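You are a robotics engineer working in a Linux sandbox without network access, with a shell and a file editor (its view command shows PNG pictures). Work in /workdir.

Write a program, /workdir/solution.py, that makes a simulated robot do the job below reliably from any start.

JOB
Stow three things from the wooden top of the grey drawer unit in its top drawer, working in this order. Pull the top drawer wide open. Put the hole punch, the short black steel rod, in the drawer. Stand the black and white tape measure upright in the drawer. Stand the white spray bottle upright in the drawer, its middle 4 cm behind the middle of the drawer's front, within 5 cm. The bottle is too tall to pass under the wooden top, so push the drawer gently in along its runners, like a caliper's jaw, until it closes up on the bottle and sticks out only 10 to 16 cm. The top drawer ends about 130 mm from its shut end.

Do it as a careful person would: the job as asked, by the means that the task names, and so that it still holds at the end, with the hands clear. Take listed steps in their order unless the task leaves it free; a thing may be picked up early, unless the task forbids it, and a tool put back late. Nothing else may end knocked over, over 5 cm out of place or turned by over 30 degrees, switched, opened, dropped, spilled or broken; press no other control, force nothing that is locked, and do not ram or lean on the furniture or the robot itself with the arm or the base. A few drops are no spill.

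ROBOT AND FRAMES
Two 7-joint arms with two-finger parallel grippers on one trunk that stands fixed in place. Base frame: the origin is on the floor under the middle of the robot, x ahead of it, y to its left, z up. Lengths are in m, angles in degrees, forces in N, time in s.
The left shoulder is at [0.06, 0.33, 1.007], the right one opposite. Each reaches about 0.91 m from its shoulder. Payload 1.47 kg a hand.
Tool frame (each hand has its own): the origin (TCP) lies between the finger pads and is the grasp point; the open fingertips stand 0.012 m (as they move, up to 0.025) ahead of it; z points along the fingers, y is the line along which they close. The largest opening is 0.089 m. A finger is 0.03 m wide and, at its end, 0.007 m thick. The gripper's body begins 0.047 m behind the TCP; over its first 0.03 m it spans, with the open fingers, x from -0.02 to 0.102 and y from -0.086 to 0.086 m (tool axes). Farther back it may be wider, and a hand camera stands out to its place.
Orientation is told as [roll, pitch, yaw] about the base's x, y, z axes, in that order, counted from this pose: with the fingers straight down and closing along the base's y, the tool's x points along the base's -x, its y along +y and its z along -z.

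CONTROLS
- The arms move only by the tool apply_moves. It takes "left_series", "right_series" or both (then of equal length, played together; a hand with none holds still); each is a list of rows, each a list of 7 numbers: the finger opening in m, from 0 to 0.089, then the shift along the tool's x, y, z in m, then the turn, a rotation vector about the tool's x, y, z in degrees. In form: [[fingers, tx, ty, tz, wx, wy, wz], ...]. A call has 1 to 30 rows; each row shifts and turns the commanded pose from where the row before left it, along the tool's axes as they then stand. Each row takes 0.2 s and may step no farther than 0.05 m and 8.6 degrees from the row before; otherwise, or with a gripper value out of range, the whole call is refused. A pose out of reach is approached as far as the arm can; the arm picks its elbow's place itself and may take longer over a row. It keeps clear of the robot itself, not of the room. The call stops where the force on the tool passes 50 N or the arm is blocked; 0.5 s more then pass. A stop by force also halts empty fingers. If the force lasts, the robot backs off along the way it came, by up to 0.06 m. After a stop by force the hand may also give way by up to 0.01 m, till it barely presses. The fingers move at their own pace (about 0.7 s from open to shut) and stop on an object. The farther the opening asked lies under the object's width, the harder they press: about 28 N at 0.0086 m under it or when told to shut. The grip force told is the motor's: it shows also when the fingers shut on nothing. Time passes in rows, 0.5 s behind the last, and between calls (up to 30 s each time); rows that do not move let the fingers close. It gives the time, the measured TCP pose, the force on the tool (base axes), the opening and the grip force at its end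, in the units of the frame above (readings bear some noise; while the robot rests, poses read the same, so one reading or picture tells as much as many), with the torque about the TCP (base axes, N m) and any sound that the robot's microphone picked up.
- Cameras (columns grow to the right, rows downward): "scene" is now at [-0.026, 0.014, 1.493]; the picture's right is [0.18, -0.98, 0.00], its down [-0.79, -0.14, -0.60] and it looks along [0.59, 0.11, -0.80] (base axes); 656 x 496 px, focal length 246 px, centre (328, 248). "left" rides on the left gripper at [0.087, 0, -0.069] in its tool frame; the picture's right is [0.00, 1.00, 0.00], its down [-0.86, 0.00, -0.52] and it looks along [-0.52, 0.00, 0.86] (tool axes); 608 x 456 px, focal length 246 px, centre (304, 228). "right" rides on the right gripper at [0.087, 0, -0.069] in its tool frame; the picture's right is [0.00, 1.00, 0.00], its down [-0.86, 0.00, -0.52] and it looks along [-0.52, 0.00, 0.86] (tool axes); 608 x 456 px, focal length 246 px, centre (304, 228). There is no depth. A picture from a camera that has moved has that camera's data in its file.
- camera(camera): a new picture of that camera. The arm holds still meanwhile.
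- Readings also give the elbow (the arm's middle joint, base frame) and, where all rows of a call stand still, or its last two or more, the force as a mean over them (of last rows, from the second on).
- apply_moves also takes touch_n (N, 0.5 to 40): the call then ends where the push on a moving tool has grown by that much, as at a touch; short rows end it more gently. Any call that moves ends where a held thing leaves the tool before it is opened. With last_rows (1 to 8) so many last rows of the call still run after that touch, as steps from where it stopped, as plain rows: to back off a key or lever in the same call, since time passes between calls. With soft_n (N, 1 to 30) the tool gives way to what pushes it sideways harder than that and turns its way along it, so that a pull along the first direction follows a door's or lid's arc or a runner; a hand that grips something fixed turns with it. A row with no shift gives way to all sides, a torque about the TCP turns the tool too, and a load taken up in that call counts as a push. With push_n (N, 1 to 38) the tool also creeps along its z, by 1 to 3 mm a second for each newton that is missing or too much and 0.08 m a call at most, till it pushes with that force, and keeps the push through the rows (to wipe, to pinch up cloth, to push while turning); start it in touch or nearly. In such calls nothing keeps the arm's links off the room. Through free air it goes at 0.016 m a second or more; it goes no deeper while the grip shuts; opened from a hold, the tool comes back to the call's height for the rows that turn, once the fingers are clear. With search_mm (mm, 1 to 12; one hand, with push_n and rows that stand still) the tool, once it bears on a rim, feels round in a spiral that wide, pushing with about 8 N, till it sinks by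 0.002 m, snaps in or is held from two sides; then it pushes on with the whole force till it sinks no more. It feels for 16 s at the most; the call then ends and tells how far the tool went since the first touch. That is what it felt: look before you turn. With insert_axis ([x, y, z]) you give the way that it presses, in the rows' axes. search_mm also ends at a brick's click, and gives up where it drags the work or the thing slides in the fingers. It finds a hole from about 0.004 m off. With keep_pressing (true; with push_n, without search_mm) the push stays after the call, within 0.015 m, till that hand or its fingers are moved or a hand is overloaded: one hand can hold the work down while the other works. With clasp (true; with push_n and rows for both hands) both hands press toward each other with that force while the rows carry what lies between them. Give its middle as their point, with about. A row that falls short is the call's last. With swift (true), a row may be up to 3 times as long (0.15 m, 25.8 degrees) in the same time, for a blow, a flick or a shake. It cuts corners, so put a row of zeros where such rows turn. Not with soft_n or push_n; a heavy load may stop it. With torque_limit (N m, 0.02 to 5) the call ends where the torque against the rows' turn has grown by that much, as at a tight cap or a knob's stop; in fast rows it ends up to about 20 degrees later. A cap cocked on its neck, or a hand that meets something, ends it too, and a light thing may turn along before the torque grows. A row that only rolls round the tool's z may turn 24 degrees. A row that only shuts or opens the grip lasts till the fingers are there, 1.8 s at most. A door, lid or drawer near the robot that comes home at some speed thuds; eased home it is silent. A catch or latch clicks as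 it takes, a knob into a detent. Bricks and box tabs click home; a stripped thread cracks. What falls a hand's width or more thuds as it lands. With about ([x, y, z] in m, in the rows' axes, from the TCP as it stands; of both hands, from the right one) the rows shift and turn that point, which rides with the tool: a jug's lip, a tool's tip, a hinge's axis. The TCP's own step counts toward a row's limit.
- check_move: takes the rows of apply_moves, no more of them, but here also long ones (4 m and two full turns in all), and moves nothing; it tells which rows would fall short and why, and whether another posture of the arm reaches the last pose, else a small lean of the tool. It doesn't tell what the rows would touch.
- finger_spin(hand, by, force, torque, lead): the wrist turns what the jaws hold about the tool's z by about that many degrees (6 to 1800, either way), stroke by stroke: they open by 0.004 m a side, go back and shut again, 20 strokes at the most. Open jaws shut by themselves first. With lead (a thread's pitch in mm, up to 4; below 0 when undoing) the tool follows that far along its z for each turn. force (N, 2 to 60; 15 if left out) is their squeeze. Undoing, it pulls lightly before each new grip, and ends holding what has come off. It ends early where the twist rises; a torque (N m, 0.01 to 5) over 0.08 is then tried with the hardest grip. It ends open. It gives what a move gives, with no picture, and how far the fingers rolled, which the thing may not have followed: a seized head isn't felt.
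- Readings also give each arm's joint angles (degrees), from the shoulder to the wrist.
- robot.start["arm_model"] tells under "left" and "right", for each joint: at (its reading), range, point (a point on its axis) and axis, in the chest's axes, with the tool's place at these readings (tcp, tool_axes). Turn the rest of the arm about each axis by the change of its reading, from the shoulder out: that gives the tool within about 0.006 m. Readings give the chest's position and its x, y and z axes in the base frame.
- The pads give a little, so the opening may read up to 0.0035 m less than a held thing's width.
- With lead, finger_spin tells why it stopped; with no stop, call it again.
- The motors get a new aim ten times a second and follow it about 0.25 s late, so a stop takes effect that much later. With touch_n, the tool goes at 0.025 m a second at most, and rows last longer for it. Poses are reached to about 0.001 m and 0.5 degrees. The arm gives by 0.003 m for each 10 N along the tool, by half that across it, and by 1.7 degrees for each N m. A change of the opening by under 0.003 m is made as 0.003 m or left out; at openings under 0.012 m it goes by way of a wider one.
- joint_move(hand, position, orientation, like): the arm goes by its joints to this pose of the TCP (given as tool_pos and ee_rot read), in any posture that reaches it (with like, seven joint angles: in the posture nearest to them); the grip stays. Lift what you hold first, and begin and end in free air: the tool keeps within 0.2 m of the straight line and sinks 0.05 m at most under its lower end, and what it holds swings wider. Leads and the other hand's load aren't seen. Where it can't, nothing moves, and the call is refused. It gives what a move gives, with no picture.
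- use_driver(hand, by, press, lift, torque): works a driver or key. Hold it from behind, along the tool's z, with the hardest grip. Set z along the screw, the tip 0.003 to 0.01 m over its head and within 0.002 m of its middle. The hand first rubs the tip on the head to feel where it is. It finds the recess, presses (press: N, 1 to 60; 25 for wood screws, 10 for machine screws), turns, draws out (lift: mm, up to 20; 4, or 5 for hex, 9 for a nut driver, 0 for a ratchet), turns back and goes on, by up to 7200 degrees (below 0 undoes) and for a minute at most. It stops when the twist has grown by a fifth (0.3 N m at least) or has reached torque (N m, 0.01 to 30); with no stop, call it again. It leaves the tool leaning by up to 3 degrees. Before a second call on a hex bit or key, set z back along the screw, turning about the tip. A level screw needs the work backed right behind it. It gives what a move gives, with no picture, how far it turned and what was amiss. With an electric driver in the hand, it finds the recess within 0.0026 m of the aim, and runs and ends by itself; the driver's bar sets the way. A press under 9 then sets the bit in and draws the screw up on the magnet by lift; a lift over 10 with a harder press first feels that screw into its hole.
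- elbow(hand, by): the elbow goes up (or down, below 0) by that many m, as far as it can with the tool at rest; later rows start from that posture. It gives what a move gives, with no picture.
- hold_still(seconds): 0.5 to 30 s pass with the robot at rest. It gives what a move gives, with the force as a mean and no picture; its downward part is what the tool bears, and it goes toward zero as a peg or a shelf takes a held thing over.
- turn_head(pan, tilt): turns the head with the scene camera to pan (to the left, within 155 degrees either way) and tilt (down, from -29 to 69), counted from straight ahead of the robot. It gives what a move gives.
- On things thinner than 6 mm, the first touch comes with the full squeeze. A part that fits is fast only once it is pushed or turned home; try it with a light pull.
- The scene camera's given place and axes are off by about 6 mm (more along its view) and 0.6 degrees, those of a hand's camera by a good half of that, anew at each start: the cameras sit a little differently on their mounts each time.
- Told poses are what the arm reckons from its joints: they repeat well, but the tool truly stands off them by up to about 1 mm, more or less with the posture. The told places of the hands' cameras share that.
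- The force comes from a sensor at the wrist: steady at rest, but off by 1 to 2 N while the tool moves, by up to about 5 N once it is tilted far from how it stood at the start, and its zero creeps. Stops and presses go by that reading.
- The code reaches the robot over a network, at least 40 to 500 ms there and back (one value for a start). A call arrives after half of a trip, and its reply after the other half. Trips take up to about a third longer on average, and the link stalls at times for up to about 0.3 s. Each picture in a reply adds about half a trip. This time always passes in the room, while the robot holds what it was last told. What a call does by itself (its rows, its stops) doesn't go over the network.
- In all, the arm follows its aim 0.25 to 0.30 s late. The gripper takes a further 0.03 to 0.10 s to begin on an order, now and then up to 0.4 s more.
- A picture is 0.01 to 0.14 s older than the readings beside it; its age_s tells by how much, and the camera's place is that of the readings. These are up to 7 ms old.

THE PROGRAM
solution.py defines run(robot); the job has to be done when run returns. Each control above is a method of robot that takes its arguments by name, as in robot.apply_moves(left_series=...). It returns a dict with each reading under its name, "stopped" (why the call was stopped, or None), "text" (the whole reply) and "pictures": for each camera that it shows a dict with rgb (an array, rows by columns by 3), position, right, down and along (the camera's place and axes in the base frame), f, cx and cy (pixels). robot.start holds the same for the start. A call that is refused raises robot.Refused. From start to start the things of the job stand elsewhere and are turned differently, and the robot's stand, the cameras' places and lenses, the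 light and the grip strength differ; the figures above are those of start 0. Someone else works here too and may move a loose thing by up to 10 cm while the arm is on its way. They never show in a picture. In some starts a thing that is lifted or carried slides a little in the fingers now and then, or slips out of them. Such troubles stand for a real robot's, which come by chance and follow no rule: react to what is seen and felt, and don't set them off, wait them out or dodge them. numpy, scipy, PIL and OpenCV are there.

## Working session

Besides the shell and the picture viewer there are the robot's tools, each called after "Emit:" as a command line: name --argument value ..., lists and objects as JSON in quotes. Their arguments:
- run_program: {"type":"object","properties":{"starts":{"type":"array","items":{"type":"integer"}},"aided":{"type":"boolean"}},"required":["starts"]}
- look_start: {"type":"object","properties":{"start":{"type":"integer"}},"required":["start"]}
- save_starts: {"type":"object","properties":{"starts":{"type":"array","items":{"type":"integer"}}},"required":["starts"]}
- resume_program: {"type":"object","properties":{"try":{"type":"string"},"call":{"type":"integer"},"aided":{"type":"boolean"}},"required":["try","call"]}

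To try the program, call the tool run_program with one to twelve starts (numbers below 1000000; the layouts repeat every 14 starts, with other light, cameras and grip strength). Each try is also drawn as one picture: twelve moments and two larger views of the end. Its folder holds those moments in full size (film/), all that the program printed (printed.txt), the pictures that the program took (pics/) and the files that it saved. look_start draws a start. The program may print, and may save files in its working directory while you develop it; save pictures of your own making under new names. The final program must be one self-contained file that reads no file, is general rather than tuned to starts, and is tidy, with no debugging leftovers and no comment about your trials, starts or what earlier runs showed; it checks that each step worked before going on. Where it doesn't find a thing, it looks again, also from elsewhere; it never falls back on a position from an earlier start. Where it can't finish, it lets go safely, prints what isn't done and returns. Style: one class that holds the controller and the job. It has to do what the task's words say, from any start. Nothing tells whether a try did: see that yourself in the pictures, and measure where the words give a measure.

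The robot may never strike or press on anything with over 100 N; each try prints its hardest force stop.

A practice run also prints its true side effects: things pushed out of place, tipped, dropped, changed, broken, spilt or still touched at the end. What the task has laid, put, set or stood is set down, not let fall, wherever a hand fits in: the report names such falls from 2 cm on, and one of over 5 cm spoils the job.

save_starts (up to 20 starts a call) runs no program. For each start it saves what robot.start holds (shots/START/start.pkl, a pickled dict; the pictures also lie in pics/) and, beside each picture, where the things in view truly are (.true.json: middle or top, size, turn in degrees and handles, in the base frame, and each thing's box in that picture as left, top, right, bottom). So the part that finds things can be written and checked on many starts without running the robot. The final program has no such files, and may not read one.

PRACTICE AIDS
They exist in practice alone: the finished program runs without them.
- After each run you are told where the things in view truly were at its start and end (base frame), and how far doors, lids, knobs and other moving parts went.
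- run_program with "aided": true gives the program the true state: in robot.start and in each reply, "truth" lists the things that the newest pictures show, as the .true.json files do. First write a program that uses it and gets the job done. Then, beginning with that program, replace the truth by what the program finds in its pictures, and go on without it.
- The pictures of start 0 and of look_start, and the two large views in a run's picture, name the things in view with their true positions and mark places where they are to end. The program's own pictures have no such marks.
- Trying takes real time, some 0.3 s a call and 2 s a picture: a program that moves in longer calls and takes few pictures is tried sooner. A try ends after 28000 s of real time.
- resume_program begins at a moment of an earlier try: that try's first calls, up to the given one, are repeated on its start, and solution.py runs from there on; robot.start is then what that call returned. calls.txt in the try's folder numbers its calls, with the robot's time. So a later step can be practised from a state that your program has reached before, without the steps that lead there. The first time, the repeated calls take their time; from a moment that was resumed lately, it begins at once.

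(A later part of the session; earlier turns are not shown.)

Emit:
run_program --starts '[0,1,3,5,6,8,9,10]' --aided true

```text
start 0: the program ran to its end; ended at 475 s after 220 calls; force stops 0; side effects: tape measure was dropped, not set down; tape measure was let fall 8 cm into its place; picture: runs/020_start0/film.png
truly, at the start (base frame, m): top drawer middle [0.775, -0.05, 0.779], slid to 0.0 (shut 0.0, open 0.475); hole punch middle [0.648, -0.053, 0.901], turned 180.0 degrees; tape measure middle [0.794, -0.032, 0.928], turned 16.0 degrees; spray bottle middle [0.674, 0.178, 1.03], turned 98.0 degrees; spray bottle trigger middle [0.68, 0.142, 1.12], turned to -0.0 degrees (shut 0.0, open 20.0)
truly, at the end (base frame, m): top drawer middle [0.381, -0.05, 0.779], slid to 0.3942 (shut 0.0, open 0.475); hole punch middle [0.648, -0.053, 0.901], turned 180.0 degrees; top drawer inside top [0.447, -0.05, 0.76], turned -90.0 degrees; tape measure middle [0.346, -0.178, 0.794], turned 165.0 degrees; spray bottle middle [0.674, 0.178, 1.03], turned 98.0 degrees
truly, parts that move: top drawer slides from 0 (shut) to 475 (open) mm: 0 at the start, 0 to 394.6 on the way, 394.2 at the end; spray bottle trigger turns from 0 (shut) to 20 (open) degrees: -0 at the start, -0 to -0 on the way, -0 at the end; second drawer slides from 0 (shut) to 475 (open) mm: 0 at the start, 0 to 0 on the way, 0 at the end; third drawer slides from 0 (shut) to 475 (open) mm: 0 at the start, 0 to 0 on the way, 0 at the end
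Trouble: dropped on purpose.
Trouble: dropped on purpose.
Trouble: dropped on purpose.
The job is done.

start 1: the program ran to its end; ended at 291 s after 141 calls; force stops 0; side effects: tape measure tipped; tape measure was dropped, not set down; tape measure was let fall 8 cm into its place; picture: runs/020_start1/film.png
truly, at the start (base frame, m): top drawer middle [0.725, -0.05, 0.779], slid to 0.0 (shut 0.0, open 0.475); hole punch middle [0.598, -0.053, 0.901], turned 180.0 degrees; tape measure middle [0.806, -0.082, 0.928], turned -74.0 degrees; spray bottle middle [0.656, 0.121, 1.03], turned -46.0 degrees; spray bottle trigger middle [0.631, 0.147, 1.12], turned to -0.0 degrees (shut 0.0, open 20.0)
truly, at the end (base frame, m): top drawer middle [0.381, -0.05, 0.779], slid to 0.344 (shut 0.0, open 0.475); hole punch middle [0.598, -0.053, 0.901], turned 180.0 degrees; top drawer inside top [0.447, -0.05, 0.76], turned -90.0 degrees; tape measure middle [0.428, -0.03, 0.776], turned -1.0 degrees; spray bottle middle [0.656, 0.121, 1.03], turned -46.0 degrees; spray bottle trigger middle [0.631, 0.147, 1.12], turned to -0.0 degrees (shut 0.0, open 20.0)
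truly, parts that move: top drawer slides from 0 (shut) to 475 (open) mm: 0 at the start, 0 to 344 on the way, 344 at the end; spray bottle trigger turns from 0 (shut) to 20 (open) degrees: -0 at the start, -0 to -0 on the way, -0 at the end; second drawer slides from 0 (shut) to 475 (open) mm: 0 at the start, 0 to 0 on the way, 0 at the end; third drawer slides from 0 (shut) to 475 (open) mm: 0 at the start, 0 to 0 on the way, 0 at the end
Trouble: dropped on purpose.
Trouble: dropped on purpose.
                              ~~~~~~~~~^^^^^^^^
  File "solution.py", line 575, in look
    return self.prepare(self.photo(camera))
                        ~~~~~~~~~~^^^^^^^^
  File "solution.py", line 1369, in photo
    v=super().photo(c); self.lasttruth.update(self.truth()); return v
  File "solution.py", line 523, in photo
    return self.make_view(camera, self.call("camera", camera=camera)["pictures"][camera])
                                  ~~~~~~~~~^^^^^^^^^^^^^^^^^^^^^^^^^
  File "solution.py", line 1346, in call
    if o and not(self.held and self.held[0]==n) and (norm(np.subtract(o[:3],now[:3]))>0.004 or abs((o[3]-now[3]+180)%360-180)>6 or abs(o[4]-now[4])>4): note('MOVED',r['t'],n,o,'->',now)
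                                                                                                                                                                     ~^^^^^
KeyError: 't'

start 3: the program ran to its end; ended at 427 s after 196 calls; force stops 0; side effects: tape measure was dropped, not set down; tape measure was let fall 7 cm into its place; picture: runs/020_start3/film.png
truly, at the start (base frame, m): top drawer middle [0.725, -0.05, 0.779], slid to 0.0 (shut 0.0, open 0.475); hole punch middle [0.598, -0.053, 0.901], turned 180.0 degrees; tape measure middle [0.819, -0.09, 0.928], turned 170.0 degrees; spray bottle middle [0.638, 0.154, 1.03], turned -84.0 degrees; spray bottle trigger middle [0.634, 0.191, 1.12], turned to -0.0 degrees (shut 0.0, open 20.0)
truly, at the end (base frame, m): top drawer middle [0.38, -0.05, 0.779], slid to 0.3447 (shut 0.0, open 0.475); hole punch middle [0.598, -0.053, 0.901], turned 180.0 degrees; top drawer inside top [0.446, -0.05, 0.76], turned -90.0 degrees; tape measure middle [0.342, -0.185, 0.794], turned 154.0 degrees; spray bottle middle [0.638, 0.154, 1.03], turned -84.0 degrees; spray bottle trigger middle [0.634, 0.191, 1.12], turned to -0.0 degrees (shut 0.0, open 20.0)
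truly, parts that move: top drawer slides from 0 (shut) to 475 (open) mm: 0 at the start, 0 to 344.8 on the way, 344.7 at the end; spray bottle trigger turns from 0 (shut) to 20 (open) degrees: -0 at the start, -0 to -0 on the way, -0 at the end; second drawer slides from 0 (shut) to 475 (open) mm: 0 at the start, 0 to 0 on the way, 0 at the end; third drawer slides from 0 (shut) to 475 (open) mm: 0 at the start, 0 to 0 on the way, 0 at the end
Trouble: dropped on purpose.
Trouble: dropped on purpose.
Trouble: dropped on purpose.
Trouble: no hand gets at the tape measure.
Trouble: no hand gets at the tape measure.
Trouble: no hand gets at the tape measure.
Trouble: no hand gets at the tape measure.
Trouble: no hand gets at the tape measure.
Trouble: no hand gets at the tape measure.
Trouble: no hand gets at the tape measure.
Trouble: no hand gets at the tape measure.
Trouble: no hand gets at the tape measure.
Trouble: no hand gets at the tape measure.
Not done: stow the tape measure.

start 5: the program ran to its end; ended at 456 s after 196 calls; force stops 0; side effects: tape measure was dropped, not set down; tape measure was let fall 11 cm into its place; picture: runs/020_start5/film.png
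truly, at the start (base frame, m): top drawer middle [0.725, -0.05, 0.779], slid to 0.0 (shut 0.0, open 0.475); hole punch middle [0.598, -0.053, 0.901], turned 180.0 degrees; tape measure middle [0.739, -0.13, 0.928], turned 1.0 degrees; spray bottle middle [0.634, 0.178, 1.03], turned 66.0 degrees; spray bottle trigger middle [0.619, 0.144, 1.12], turned to -0.0 degrees (shut 0.0, open 20.0)
truly, at the end (base frame, m): top drawer middle [0.379, -0.05, 0.779], slid to 0.3457 (shut 0.0, open 0.475); hole punch middle [0.598, -0.053, 0.901], turned 180.0 degrees; top drawer inside top [0.445, -0.05, 0.76], turned -90.0 degrees; tape measure middle [0.35, 0.078, 0.794], turned 30.0 degrees; spray bottle middle [0.634, 0.178, 1.03], turned 66.0 degrees; spray bottle trigger middle [0.619, 0.144, 1.12], turned to -0.0 degrees (shut 0.0, open 20.0)
truly, parts that move: top drawer slides from 0 (shut) to 475 (open) mm: 0 at the start, 0 to 345.7 on the way, 345.7 at the end; spray bottle trigger turns from 0 (shut) to 20 (open) degrees: -0 at the start, -0 to -0 on the way, -0 at the end; second drawer slides from 0 (shut) to 475 (open) mm: 0 at the start, 0 to 0 on the way, 0 at the end; third drawer slides from 0 (shut) to 475 (open) mm: 0 at the start, 0 to 0 on the way, 0 at the end
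Trouble: dropped on purpose.
Trouble: dropped on purpose.
Trouble: dropped on purpose.
The job is done.

start 6: the program ran to its end; ended at 488 s after 224 calls; force stops 0; side effects: none; picture: runs/020_start6/film.png
truly, at the start (base frame, m): top drawer middle [0.775, -0.05, 0.779], slid to 0.0 (shut 0.0, open 0.475); hole punch middle [0.648, -0.053, 0.901], turned 180.0 degrees; tape measure middle [0.77, -0.068, 0.928], turned 19.0 degrees; spray bottle middle [0.677, 0.182, 1.03], turned 158.0 degrees
truly, at the end (base frame, m): top drawer middle [0.38, -0.05, 0.779], slid to 0.3948 (shut 0.0, open 0.475); hole punch middle [0.648, -0.053, 0.901], turned 180.0 degrees; top drawer inside top [0.446, -0.05, 0.76], turned -90.0 degrees; tape measure middle [0.402, -0.179, 0.794], turned -15.0 degrees; spray bottle middle [0.677, 0.182, 1.03], turned 158.0 degrees
truly, parts that move: top drawer slides from 0 (shut) to 475 (open) mm: 0 at the start, 0 to 394.8 on the way, 394.8 at the end; second drawer slides from 0 (shut) to 475 (open) mm: 0 at the start, 0 to 0 on the way, 0 at the end; third drawer slides from 0 (shut) to 475 (open) mm: 0 at the start, 0 to 0 on the way, 0 at the end; spray bottle trigger turns from 0 (shut) to 20 (open) degrees: -0 at the start, -0 to -0 on the way, -0 at the end
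Trouble: dropped on purpose.
Trouble: dropped on purpose.
Trouble: dropped on purpose.
The job is done.

start 8: the program ran to its end; ended at 451 s after 199 calls; force stops 0; side effects: tape measure was dropped, not set down; picture: runs/020_start8/film.png
truly, at the start (base frame, m): top drawer middle [0.775, -0.1, 0.779], slid to 0.0 (shut 0.0, open 0.475); hole punch middle [0.648, -0.103, 0.901], turned 180.0 degrees; tape measure middle [0.68, -0.246, 0.928], turned 107.0 degrees; spray bottle middle [0.737, -0.039, 1.03], turned 97.0 degrees; spray bottle trigger middle [0.741, -0.075, 1.12], turned to -0.0 degrees (shut 0.0, open 20.0)
truly, at the end (base frame, m): top drawer middle [0.38, -0.1, 0.779], slid to 0.3954 (shut 0.0, open 0.475); hole punch middle [0.648, -0.103, 0.901], turned 180.0 degrees; top drawer inside top [0.446, -0.1, 0.76], turned -90.0 degrees; tape measure middle [0.4, 0.026, 0.794], turned -165.0 degrees; spray bottle middle [0.737, -0.039, 1.03], turned 97.0 degrees
truly, parts that move: top drawer slides from 0 (shut) to 475 (open) mm: 0 at the start, 0 to 395.4 on the way, 395.4 at the end; spray bottle trigger turns from 0 (shut) to 20 (open) degrees: -0 at the start, -0 to -0 on the way, -0 at the end; second drawer slides from 0 (shut) to 475 (open) mm: 0 at the start, 0 to 0 on the way, 0 at the end; third drawer slides from 0 (shut) to 475 (open) mm: 0 at the start, 0 to 0 on the way, 0 at the end
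Trouble: dropped on purpose.
Trouble: dropped on purpose.
Trouble: dropped on purpose.
The job is done.

start 9: the program ran to its end; ended at 639 s after 297 calls; force stops 0; side effects: none; picture: runs/020_start9/film.png
truly, at the start (base frame, m): top drawer middle [0.775, 0.0, 0.779], slid to 0.0 (shut 0.0, open 0.475); hole punch middle [0.648, -0.003, 0.901], turned 180.0 degrees; tape measure middle [0.69, -0.151, 0.928], turned 123.0 degrees; spray bottle middle [0.742, 0.247, 1.03], turned 42.0 degrees; spray bottle trigger middle [0.715, 0.223, 1.12], turned to -0.0 degrees (shut 0.0, open 20.0)
truly, at the end (base frame, m): top drawer middle [0.381, 0.0, 0.779], slid to 0.3937 (shut 0.0, open 0.475); hole punch middle [0.648, -0.003, 0.901], turned 180.0 degrees; top drawer inside top [0.447, 0.0, 0.76], turned -90.0 degrees; tape measure middle [0.349, -0.134, 0.794], turned -30.0 degrees; spray bottle middle [0.742, 0.247, 1.03], turned 42.0 degrees; spray bottle trigger middle [0.715, 0.223, 1.12], turned to -0.0 degrees (shut 0.0, open 20.0)
truly, parts that move: top drawer slides from 0 (shut) to 475 (open) mm: 0 at the start, 0 to 393.7 on the way, 393.7 at the end; spray bottle trigger turns from 0 (shut) to 20 (open) degrees: -0 at the start, -0 to -0 on the way, -0 at the end; second drawer slides from 0 (shut) to 475 (open) mm: 0 at the start, 0 to 0 on the way, 0 at the end; third drawer slides from 0 (shut) to 475 (open) mm: 0 at the start, 0 to 0 on the way, 0 at the end
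Trouble: dropped on purpose.
Trouble: the right hand did not arrive: out of reach.
Trouble: dropped on purpose.
Trouble: dropped on purpose.
The job is done.

start 10: the program ran to its end; ended at 494 s after 238 calls; force stops 0; side effects: tape measure was dropped, not set down; tape measure was let fall 16 cm into its place; picture: runs/020_start10/film.png
truly, at the start (base frame, m): top drawer middle [0.775, -0.05, 0.779], slid to 0.0 (shut 0.0, open 0.475); hole punch middle [0.648, -0.053, 0.901], turned 180.0 degrees; tape measure middle [0.754, -0.073, 0.928], turned -89.0 degrees; spray bottle middle [0.709, 0.07, 1.03], turned -108.0 degrees; spray bottle trigger middle [0.72, 0.105, 1.12], turned to -0.0 degrees (shut 0.0, open 20.0)
truly, at the end (base frame, m): top drawer middle [0.38, -0.05, 0.779], slid to 0.3955 (shut 0.0, open 0.475); hole punch middle [0.648, -0.053, 0.901], turned 180.0 degrees; top drawer inside top [0.446, -0.05, 0.76], turned -90.0 degrees; tape measure middle [0.4, 0.077, 0.794], turned 120.0 degrees; spray bottle middle [0.681, 0.172, 1.03], turned -119.0 degrees; spray bottle trigger middle [0.699, 0.204, 1.12], turned to -0.0 degrees (shut 0.0, open 20.0)
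truly, parts that move: top drawer slides from 0 (shut) to 475 (open) mm: 0 at the start, 0 to 395.5 on the way, 395.5 at the end; spray bottle trigger turns from 0 (shut) to 20 (open) degrees: -0 at the start, -0 to -0 on the way, -0 at the end; second drawer slides from 0 (shut) to 475 (open) mm: 0 at the start, 0 to 0 on the way, 0 at the end; third drawer slides from 0 (shut) to 475 (open) mm: 0 at the start, 0 to 0 on the way, 0 at the end
Trouble: the right hand did not arrive: out of reach.
Trouble: dropped on purpose.
Trouble: dropped on purpose.
Trouble: dropped on purpose.
The job is done.
```

```bash
cd /workdir; sed -i "s/note('MOVED',r\['t'\]/note('MOVED',r.get('t')/" dev/aid.py; for s in 0 1 3 5 6 8 9 10; do echo "=== $s"; grep -v "^  *[0-9]" runs/020_start$s/log.txt | grep -E "STUDY|Trouble DROP|PLAN|Trouble: t|MISSED|MOVED" | cut -c1-150 | uniq | head -22; done; grep -B4 "out of reach" runs/020_start9/log.txt runs/020_start10/log.txt | cut -c1-260
```

```text
=== 0
PLAN tape measure right z [0.61, 0.19, -0.77] x [0.73, 0.22, 0.64] [0.0, 0.0, 0.035] 0.032 skew 0 cpu 0.9
Trouble DROP
STUDY 18 tape seen tilt 90L true tilt90 z0.776 centre e[1, -3, 0] y1.0 True far: tape seen tilt 90L true tilt90 z0.776 centre e[3, 2, 0] cpu 4.1
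PLAN tape measure left z [0.0, 0.0, -1.0] x [0.36, -0.93, 0.0] [0.0, 0.0, 0.034] 0.067 skew 0 cpu 1.6
STUDY 25 tape seen tilt 90L true tilt90 z0.776 centre e[1, 1, 0] y1.0 True far: tape seen tilt 90L true tilt90 z0.776 centre e[6, 1, 0] cpu 4.2
PLAN tape measure left z [-0.01, 0.5, -0.86] x [0.02, -0.86, -0.5] [0.0, 0.0, 0.03] 0.072 skew 0 cpu 1.8
Trouble DROP
STUDY 32 tape seen tilt 90L true tilt90 z0.776 centre e[0, -1, 0] y1.0 True far: tape seen tilt 90L true tilt90 z0.776 centre e[4, 0, 0] cpu 4.7
PLAN tape measure left z [-0.31, 0.14, -0.94] x [0.86, -0.38, -0.34] [0.0, 0.0, 0.034] 0.067 skew 0 cpu 1.0
MOVED 307.3 tape measure (0.273, -0.107, 0.776, 153.0, 90) -> (0.27, -0.111, 0.776, 153.0, 90)
STUDY 39 tape seen tilt 90L true tilt90 z0.776 centre e[0, 1, 0] y1.0 True far: tape seen tilt 90L true tilt90 z0.776 centre e[4, 1, 0] cpu 4.1
PLAN tape measure left z [-0.02, 0.5, -0.87] x [0.04, -0.86, -0.5] [0.0, 0.0, 0.03] 0.072 skew 0 cpu 1.7
Trouble DROP
STUDY 46 tape @[-0.212, -0.115, -0.135] e[4, 3, 0] 0° tilt1 up1.0 y0.0 True far: tape @[-0.212, -0.115, -0.135] e[4, 3, 0] 0° tilt1 up1.0 cpu 4.6
PLAN tape measure left z [0.0, 0.0, -1.0] x [0.99, -0.14, 0.0] [0.0, 0.0, 0.035] 0.032 skew 0 cpu 1.8
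STUDY 53 tape @[-0.19, -0.13, -0.135] e[3, 1, 0] -3° tilt1 up1.0 y-0.0 True far: tape @[-0.189, -0.131, -0.135] e[4, 0, 0] -0° tilt1 up1.0 cpu 4.6
=== 1
PLAN tape measure right z [0.62, 0.17, -0.77] x [0.74, 0.2, 0.64] [0.0, 0.0, 0.03] 0.072 skew 0 cpu 0.8
Trouble DROP
STUDY 18 tape @[-0.118, 0.043, -0.135] e[-1, -1, -1] -1° tilt1 up1.0 y0.0 True far: tape @[-0.114, 0.044, -0.135] e[3, 0, -1] -1° tilt1 up1.0 cpu 4.2
PLAN tape measure left z [0.0, 0.0, -1.0] x [-0.33, -0.95, 0.0] [0.0, 0.0, 0.035] 0.032 skew 0 cpu 1.8
Trouble DROP
STUDY 25 tape seen tilt 90L true tilt90 z0.776 centre e[0, 0, 0] y-1.0 True far: tape seen tilt 90L true tilt90 z0.776 centre e[3, 1, 0] cpu 4.3
PLAN tape measure left z [0.0, -0.0, -1.0] x [0.57, -0.82, 0.0] [0.0, 0.0, 0.034] 0.067 skew 0 cpu 1.5
STUDY 32 tape seen tilt 90L true tilt90 z0.776 centre e[0, 3, 0] y-1.0 True far: tape seen tilt 90L true tilt90 z0.776 centre e[-2, 0, 0] cpu 5.2
PLAN tape measure right z [-0.0, -0.64, -0.77] x [-0.0, 0.77, -0.64] [0.0, 0.0, 0.03] 0.072 skew 0 cpu 1.8
MOVED 290.9 tape measure (0.332, -0.049, 0.776, 0.0, 90) -> (0.41, -0.033, 0.776, -1.0, 90)
    if o and not(self.held and self.held[0]==n) and (norm(np.subtract(o[:3],now[:3]))>0.004 or abs((o[3]-now[3]+180)%360-180)>6 or abs(o[4]-now[4])>4)
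=== 3
PLAN tape measure right z [0.63, -0.11, -0.77] x [0.75, -0.13, 0.64] [0.0, 0.0, 0.035] 0.032 skew 0 cpu 0.8
Trouble DROP
STUDY 18 tape @[-0.091, 0.018, -0.135] e[4, 2, -1] 0° tilt1 up1.0 y0.0 True far: tape @[-0.095, 0.015, -0.135] e[0, -1, -1] 0° tilt1 up1.0 cpu 4.6
PLAN tape measure right z [0.0, 0.0, -1.0] x [-0.89, 0.46, 0.0] [0.0, 0.0, 0.035] 0.032 skew 0 cpu 1.6
Trouble DROP
STUDY 25 tape seen tilt 90L true tilt90 z0.776 centre e[7, 0, 0] y-1.0 True far: tape seen tilt 90L true tilt90 z0.776 centre e[1, -2, 0] cpu 4.7
PLAN tape measure left z [-0.0, 0.0, -1.0] x [0.85, -0.52, 0.0] [0.0, 0.0, 0.034] 0.067 skew 0 cpu 1.5
STUDY 32 tape seen tilt 90L true tilt90 z0.776 centre e[6, 0, 0] y-1.0 True far: tape seen tilt 90L true tilt90 z0.776 centre e[-7, 1, 0] cpu 5.1
PLAN tape measure left z [0.02, 0.64, -0.76] x [-0.02, -0.76, -0.64] [0.0, 0.0, 0.03] 0.072 skew 0 cpu 1.8
Trouble DROP
STUDY 39 tape @[-0.175, -0.121, -0.096] e[-27, 12, 38] 2° tilt1 up-0.1 BAD y0.0 True far: tape @[-0.15, -0.134, -0.135] e[-2, -2, -1] 3° tilt1 up1.0 c
PLAN tape measure None cpu 0.6
PLAN tape measure None cpu 0.5
PLAN tape measure None cpu 0.6
PLAN tape measure None cpu 0.5
PLAN tape measure None cpu 0.6
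PLAN tape measure None cpu 0.5
PLAN tape measure None cpu 0.6
PLAN tape measure None cpu 0.5
PLAN tape measure None cpu 0.6
PLAN tape measure None cpu 0.5
PLAN tape measure None cpu 0.6
=== 5
PLAN tape measure right z [0.34, -0.0, -0.94] x [0.94, -0.01, 0.34] [0.0, 0.0, 0.035] 0.032 skew 0 cpu 1.1
Trouble DROP
STUDY 18 tape @[-0.111, 0.048, -0.135] e[-1, -3, 0] -0° tilt1 up1.0 y0.0 True far: tape @[-0.112, 0.049, -0.135] e[-2, -2, 0] -0° tilt1 up1.0 cpu 4.4
PLAN tape measure right z [0.0, 0.0, -1.0] x [-1.0, 0.03, 0.0] [0.0, 0.0, 0.035] 0.032 skew 0 cpu 1.9
Trouble DROP
STUDY 25 tape @[-0.094, 0.116, -0.135] e[1, -3, 0] -1° tilt1 up1.0 y0.0 True far: tape @[-0.097, 0.118, -0.135] e[-2, -1, 0] 0° tilt1 up1.0 cpu 4.4
PLAN tape measure left z [0.0, 0.0, -1.0] x [-0.99, -0.16, 0.0] [0.0, 0.0, 0.035] 0.032 skew 0 cpu 1.4
Trouble DROP
STUDY 32 tape seen tilt 90L true tilt90 z0.776 centre e[-1, 2, 0] y-1.0 True far: tape seen tilt 90L true tilt90 z0.776 centre e[-2, -1, 0] cpu 4.4
PLAN tape measure left z [0.1, 0.33, -0.94] x [-0.27, -0.9, -0.34] [0.0, 0.0, 0.034] 0.067 skew 0 cpu 1.0
STUDY 39 tape seen tilt 90L true tilt90 z0.776 centre e[-2, 1, 0] y-1.0 True far: tape seen tilt 90L true tilt90 z0.776 centre e[-1, 1, 0] cpu 4.4
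PLAN tape measure right z [0.02, -0.65, -0.76] x [-0.02, 0.76, -0.65] [0.0, 0.0, 0.03] 0.072 skew 0 cpu 1.6
STUDY 46 tape @[-0.138, 0.127, -0.135] e[2, -3, 0] -2° tilt1 up1.0 y0.0 True far: tape @[-0.14, 0.131, -0.135] e[0, 0, 0] -0° tilt1 up1.0 cpu 5.0
=== 6
PLAN tape measure right z [0.43, 0.26, -0.87] x [0.74, 0.45, 0.5] [0.0, 0.0, 0.035] 0.032 skew 0 cpu 0.9
MOVED 102.0 tape measure (0.77, -0.068, 0.928, 19.0, 1) -> (0.769, -0.064, 0.929, 23.0, 0)
Trouble DROP
STUDY 18 tape seen tilt 98 true tilt101 z0.795 centre e[-5, -1, -1] y0.0 True far: tape seen tilt 0 true tilt101 z0.795 centre e[3, 2, -2] cpu 4.4
PLAN tape measure right z [0.61, 0.06, -0.79] x [-0.78, -0.08, -0.62] [0.0, 0.0, 0.035] 0.032 skew 0 cpu 0.9
MOVED 177.8 tape measure (0.479, 0.076, 0.795, -173.0, 101) -> (0.48, 0.075, 0.795, -165.0, 101)
Trouble DROP
STUDY 25 tape seen tilt 90L true tilt90 z0.776 centre e[-2, 4, 0] y1.0 True far: tape seen tilt 90L true tilt90 z0.776 centre e[1, 2, 0] cpu 4.9
PLAN tape measure left z [-0.17, -0.05, -0.98] x [0.94, 0.28, -0.17] [0.0, 0.0, 0.03] 0.072 skew 0 cpu 1.0
STUDY 32 tape seen tilt 90L true tilt90 z0.776 centre e[-1, 1, 0] y1.0 True far: tape seen tilt 90L true tilt90 z0.776 centre e[-1, -3, 0] cpu 5.0
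PLAN tape measure left z [0.0, 0.5, -0.87] x [0.0, -0.87, -0.5] [0.0, 0.0, 0.03] 0.072 skew 0 cpu 1.8
Trouble DROP
STUDY 39 tape seen tilt 90L true tilt90 z0.776 centre e[-4, -2, 0] y1.0 True far: tape seen tilt 90L true tilt90 z0.776 centre e[1, 2, 0] cpu 4.7
PLAN tape measure left z [-0.17, -0.02, -0.98] x [0.98, 0.1, -0.17] [0.0, 0.0, 0.03] 0.072 skew 0 cpu 0.9
STUDY 46 tape seen tilt 90L true tilt90 z0.776 centre e[-1, 3, 0] y1.0 True far: tape seen tilt 90L true tilt90 z0.776 centre e[0, 0, 0] cpu 4.7
PLAN tape measure left z [0.1, 0.64, -0.76] x [-0.11, -0.76, -0.65] [0.0, 0.0, 0.03] 0.072 skew 0 cpu 1.9
STUDY 53 tape @[-0.139, -0.131, -0.135] e[-1, -3, -1] -3° tilt1 up1.0 y0.0 True far: tape @[-0.139, -0.13, -0.135] e[-1, -2, -1] 0° tilt1 up1.0 cpu 4.
=== 8
PLAN tape measure right z [0.06, -0.16, -0.98] x [0.31, -0.93, 0.17] [0.0, 0.0, 0.035] 0.032 skew 0 cpu 1.2
Trouble DROP
STUDY 18 tape seen tilt 90L true tilt90 z0.776 centre e[-1, -4, -1] y-1.0 True far: tape seen tilt 90L true tilt90 z0.776 centre e[-2, -3, -1] cpu 4.0
PLAN tape measure left z [0.7, 0.32, -0.64] x [0.58, 0.27, 0.77] [0.0, 0.0, 0.03] 0.072 skew 0 cpu 1.3
Trouble DROP
STUDY 25 tape @[-0.103, -0.011, -0.135] e[-2, 1, -2] 2° tilt1 up1.0 y0.0 True far: tape @[-0.102, -0.013, -0.135] e[-1, -1, -2] 2° tilt1 up1.0 cpu 4.1
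PLAN tape measure left z [0.0, 0.0, -1.0] x [-1.0, 0.1, 0.0] [0.0, 0.0, 0.035] 0.032 skew 0 cpu 1.9
Trouble DROP
STUDY 32 tape seen tilt 90L true tilt90 z0.776 centre e[1, 0, -1] y-1.0 True far: tape seen tilt 90L true tilt90 z0.776 centre e[0, 0, -1] cpu 4.1
PLAN tape measure left z [-0.0, -0.0, -1.0] x [-1.0, -0.03, 0.0] [0.0, 0.0, 0.034] 0.067 skew 0 cpu 0.8
STUDY 39 tape seen tilt 90L true tilt90 z0.776 centre e[1, -1, -1] y1.0 True far: tape seen tilt 90L true tilt90 z0.776 centre e[0, 0, -1] cpu 4.1
PLAN tape measure right z [0.0, -0.64, -0.77] x [-0.0, 0.77, -0.64] [0.0, 0.0, 0.03] 0.072 skew 0 cpu 1.6
STUDY 46 tape @[-0.135, 0.129, -0.135] e[4, 0, -2] -1° tilt1 up1.0 y0.0 True far: tape @[-0.14, 0.129, -0.135] e[-1, 0, -2] 0° tilt1 up1.0 cpu 4.6
=== 9
PLAN tape measure right z [0.26, -0.42, -0.87] x [0.46, -0.73, 0.5] [0.0, 0.0, 0.035] 0.032 skew 0 cpu 1.3
Trouble DROP
STUDY 18 tape seen tilt 90L true tilt90 z0.776 centre e[9, 3, 0] y-1.0 True far: tape seen tilt 90L true tilt90 z0.776 centre e[-2, -2, 0] cpu 4.1
PLAN tape measure right z [0.33, -0.08, -0.94] x [-0.91, 0.23, -0.34] [0.0, 0.0, 0.034] 0.067 skew 0 cpu 0.7
STUDY 25 tape seen tilt 90L true tilt90 z0.776 centre e[-4, -1, 0] y1.0 True far: tape seen tilt 90L true tilt90 z0.776 centre e[4, 0, 0] cpu 4.5
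PLAN tape measure right z [0.0, -0.64, -0.77] x [-0.0, 0.77, -0.64] [0.0, 0.0, 0.03] 0.072 skew 0 cpu 1.9
Trouble: the right hand did not arrive: out of reach.
PLAN tape measure left z [0.0, -0.64, -0.77] x [-0.0, 0.77, -0.64] [0.0, 0.0, 0.03] 0.072 skew 0 cpu 1.7
Trouble DROP
STUDY 35 tape @[-0.044, 0.105, -0.135] e[6, 2, -1] -2° tilt1 up1.0 y0.0 True far: tape @[-0.051, 0.102, -0.135] e[-1, -1, -1] -0° tilt1 up1.0 cpu 4.7
PLAN tape measure left z [0.29, 0.18, -0.94] x [-0.8, -0.49, -0.34] [0.0, 0.0, 0.03] 0.072 skew 0 cpu 0.9
Trouble DROP
STUDY 42 tape @[-0.048, 0.113, -0.135] e[4, 4, -1] 6° tilt1 up1.0 y0.0 True far: tape @[-0.052, 0.111, -0.135] e[0, 2, -1] 6° tilt1 up1.0 cpu 4.2
PLAN tape measure right z [0.15, -0.09, -0.98] x [-0.83, 0.54, -0.17] [0.0, 0.0, 0.035] 0.032 skew 0 cpu 1.0
STUDY 49 tape @[-0.117, 0.148, -0.096] e[-26, 18, 38] 1° tilt1 up-0.1 BAD y0.0 True far: tape @[-0.09, 0.13, -0.135] e[1, -1, -1] 0° tilt1 up1.0 cpu 4
PLAN tape measure None cpu 0.6
PLAN tape measure left z [0.41, 0.85, -0.34] x [0.28, 0.24, 0.93] [0.0, 0.0, 0.034] 0.067 skew 0 cpu 1.1
STUDY 56 tape seen tilt 90L true tilt90 z0.776 centre e[7, 1, 0] y1.0 True far: tape seen tilt 90L true tilt90 z0.776 centre e[2, -1, 0] cpu 4.6
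PLAN tape measure None cpu 1.1
PLAN tape measure left z [0.0, -0.0, -1.0] x [0.05, -1.0, 0.0] [0.0, 0.0, 0.034] 0.067 skew 0 cpu 1.7
STUDY 63 tape seen tilt 90L true tilt90 z0.776 centre e[7, 3, 0] y1.0 True far: tape seen tilt 90L true tilt90 z0.776 centre e[-4, 0, 0] cpu 4.4
PLAN tape measure left z [0.01, -0.5, -0.87] x [-0.02, 0.87, -0.5] [0.0, 0.0, 0.03] 0.072 skew 0 cpu 1.8
=== 10
PLAN tape measure right z [0.03, 0.64, -0.77] x [-0.03, -0.77, -0.64] [0.0, 0.0, 0.035] 0.032 skew 0 cpu 0.7
Trouble: the right hand did not arrive: out of reach.
PLAN tape measure None cpu 0.2
PLAN tape measure right z [0.5, 0.04, -0.87] x [0.86, 0.08, 0.5] [0.0, 0.0, 0.03] 0.072 skew 0 cpu 0.7
PLAN spray bottle right z [0.27, 0.82, -0.5] x [-0.16, -0.47, -0.87] [0.013, -0.0, 0.255] 0.027 skew 0 cpu 2.0
PLAN tape measure right z [0.5, 0.04, -0.87] x [0.86, 0.08, 0.5] [0.0, 0.0, 0.03] 0.072 skew 0 cpu 0.8
Trouble DROP
STUDY 37 tape @[-0.088, 0.068, -0.135] e[1, -3, -1] 2° tilt1 up1.0 y0.0 True far: tape @[-0.091, 0.071, -0.135] e[-2, 0, -1] 2° tilt1 up1.0 cpu 4.4
PLAN tape measure left z [0.0, 0.0, -1.0] x [-0.38, -0.92, 0.0] [0.0, 0.0, 0.035] 0.032 skew 0 cpu 1.7
MOVED 248.5 tape measure (0.451, 0.019, 0.794, -114.0, 1) -> (0.458, 0.017, 0.794, -112.0, 1)
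Trouble DROP
STUDY 44 tape seen tilt 90L true tilt90 z0.776 centre e[-2, 7, 0] y-1.0 True far: tape seen tilt 90L true tilt90 z0.776 centre e[1, 2, 0] cpu 4.9
PLAN tape measure left z [-0.0, -0.0, -1.0] x [0.63, -0.78, -0.0] [0.0, 0.0, 0.034] 0.067 skew 0 cpu 1.6
MOVED 312.5 tape measure (0.446, 0.022, 0.776, -53.0, 90) -> (0.449, 0.026, 0.776, -51.0, 90)
STUDY 51 tape seen tilt 90L true tilt90 z0.776 centre e[1, -4, 0] y-1.0 True far: tape seen tilt 90L true tilt90 z0.776 centre e[-2, 0, 0] cpu 4.2
PLAN tape measure right z [-0.02, -0.64, -0.76] x [0.02, 0.76, -0.64] [0.0, 0.0, 0.03] 0.072 skew 0 cpu 1.8
Trouble DROP
STUDY 58 tape seen tilt 90L true tilt90 z0.776 centre e[-2, 3, 0] y1.0 True far: tape seen tilt 90L true tilt90 z0.776 centre e[-1, -2, 0] cpu 4.3
PLAN tape measure left z [-0.26, 0.59, -0.77] x [0.31, -0.7, -0.64] [0.0, 0.0, 0.03] 0.072 skew 0 cpu 1.2
MOVED 444.9 tape measure (0.346, 0.121, 0.776, 29.0, 90) -> (0.351, 0.123, 0.776, 26.0, 90)
STUDY 65 tape @[-0.137, 0.124, -0.135] e[3, -5, -1] 2° tilt1 up1.0 y0.0 True far: tape @[-0.14, 0.129, -0.135] e[0, 0, -1] 0° tilt1 up1.0 cpu 4.8
runs/020_start9/log.txt-SURVEY 25 open 0.3943/0.3937 hole @[0.108, 0.001, 0.0] e[0, 2, 0] 4° tilt88 up1.0 | tape seen tilt 90L true tilt90 z0.776 centre e[-4, -1, 0] | spray@[0.206, 0.255, 0.0] e[1, 3, 0] -0° tilt0 up1.0 ['spra 326', 'tape 85', 'hole 24'] cpu 
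runs/020_start9/log.txt-PLAN tape measure right z [0.0, -0.64, -0.77] x [-0.0, 0.77, -0.64] [0.0, 0.0, 0.03] 0.072 skew 0 cpu 1.9
runs/020_start9/log.txt-  217.4 r n30  [-0.1589, -0.0853, 0.0803] F [-0.2, 0.2, 0.2] M [0.02, -0.02, 0.02] w 0.0876 q [167, -41, -94, 100, -48, 118, -9] st 0.0 
runs/020_start9/log.txt-  218.4 r n6  [-0.1488, -0.0524, 0.0544] F [-0.6, 0.4, -0.2] M [-0.04, -0.04, 0.04] w 0.0876 q [175, -54, -94, 94, -56, 124, -4] st 0.0 
runs/020_start9/log.txt:Trouble: the right hand did not arrive: out of reach.
--
runs/020_start10/log.txt-PLAN tape measure right z [0.03, 0.64, -0.77] x [-0.03, -0.77, -0.64] [0.0, 0.0, 0.035] 0.032 skew 0 cpu 0.7
runs/020_start10/log.txt-   96.2 r n21  [0.2132, -0.0873, 0.1108] F [0.0, 0.3, 0.6] M [-0.07, 0.0, -0.01] w 0.0768 q [-3, 52, 15, 44, 27, 79, 94] st 1.2 
runs/020_start10/log.txt-INSPECT 12 tape @[0.215, -0.024, 0.0] e[1, -3, 0] 5° tilt1 up1.0 sc 26.7 ag 0.85 mv 2 before [1, -1, 0] -4° tilt1 up1.0
runs/020_start10/log.txt-   98.0 r n4  [0.2157, -0.0876, 0.111] F [-0.4, 0.6, 0.6] M [-0.09, -0.04, -0.04] w 0.0768 q [0, 65, 16, 19, 24, 91, 97] st inf 
runs/020_start10/log.txt:Trouble: the right hand did not arrive: out of reach.
```

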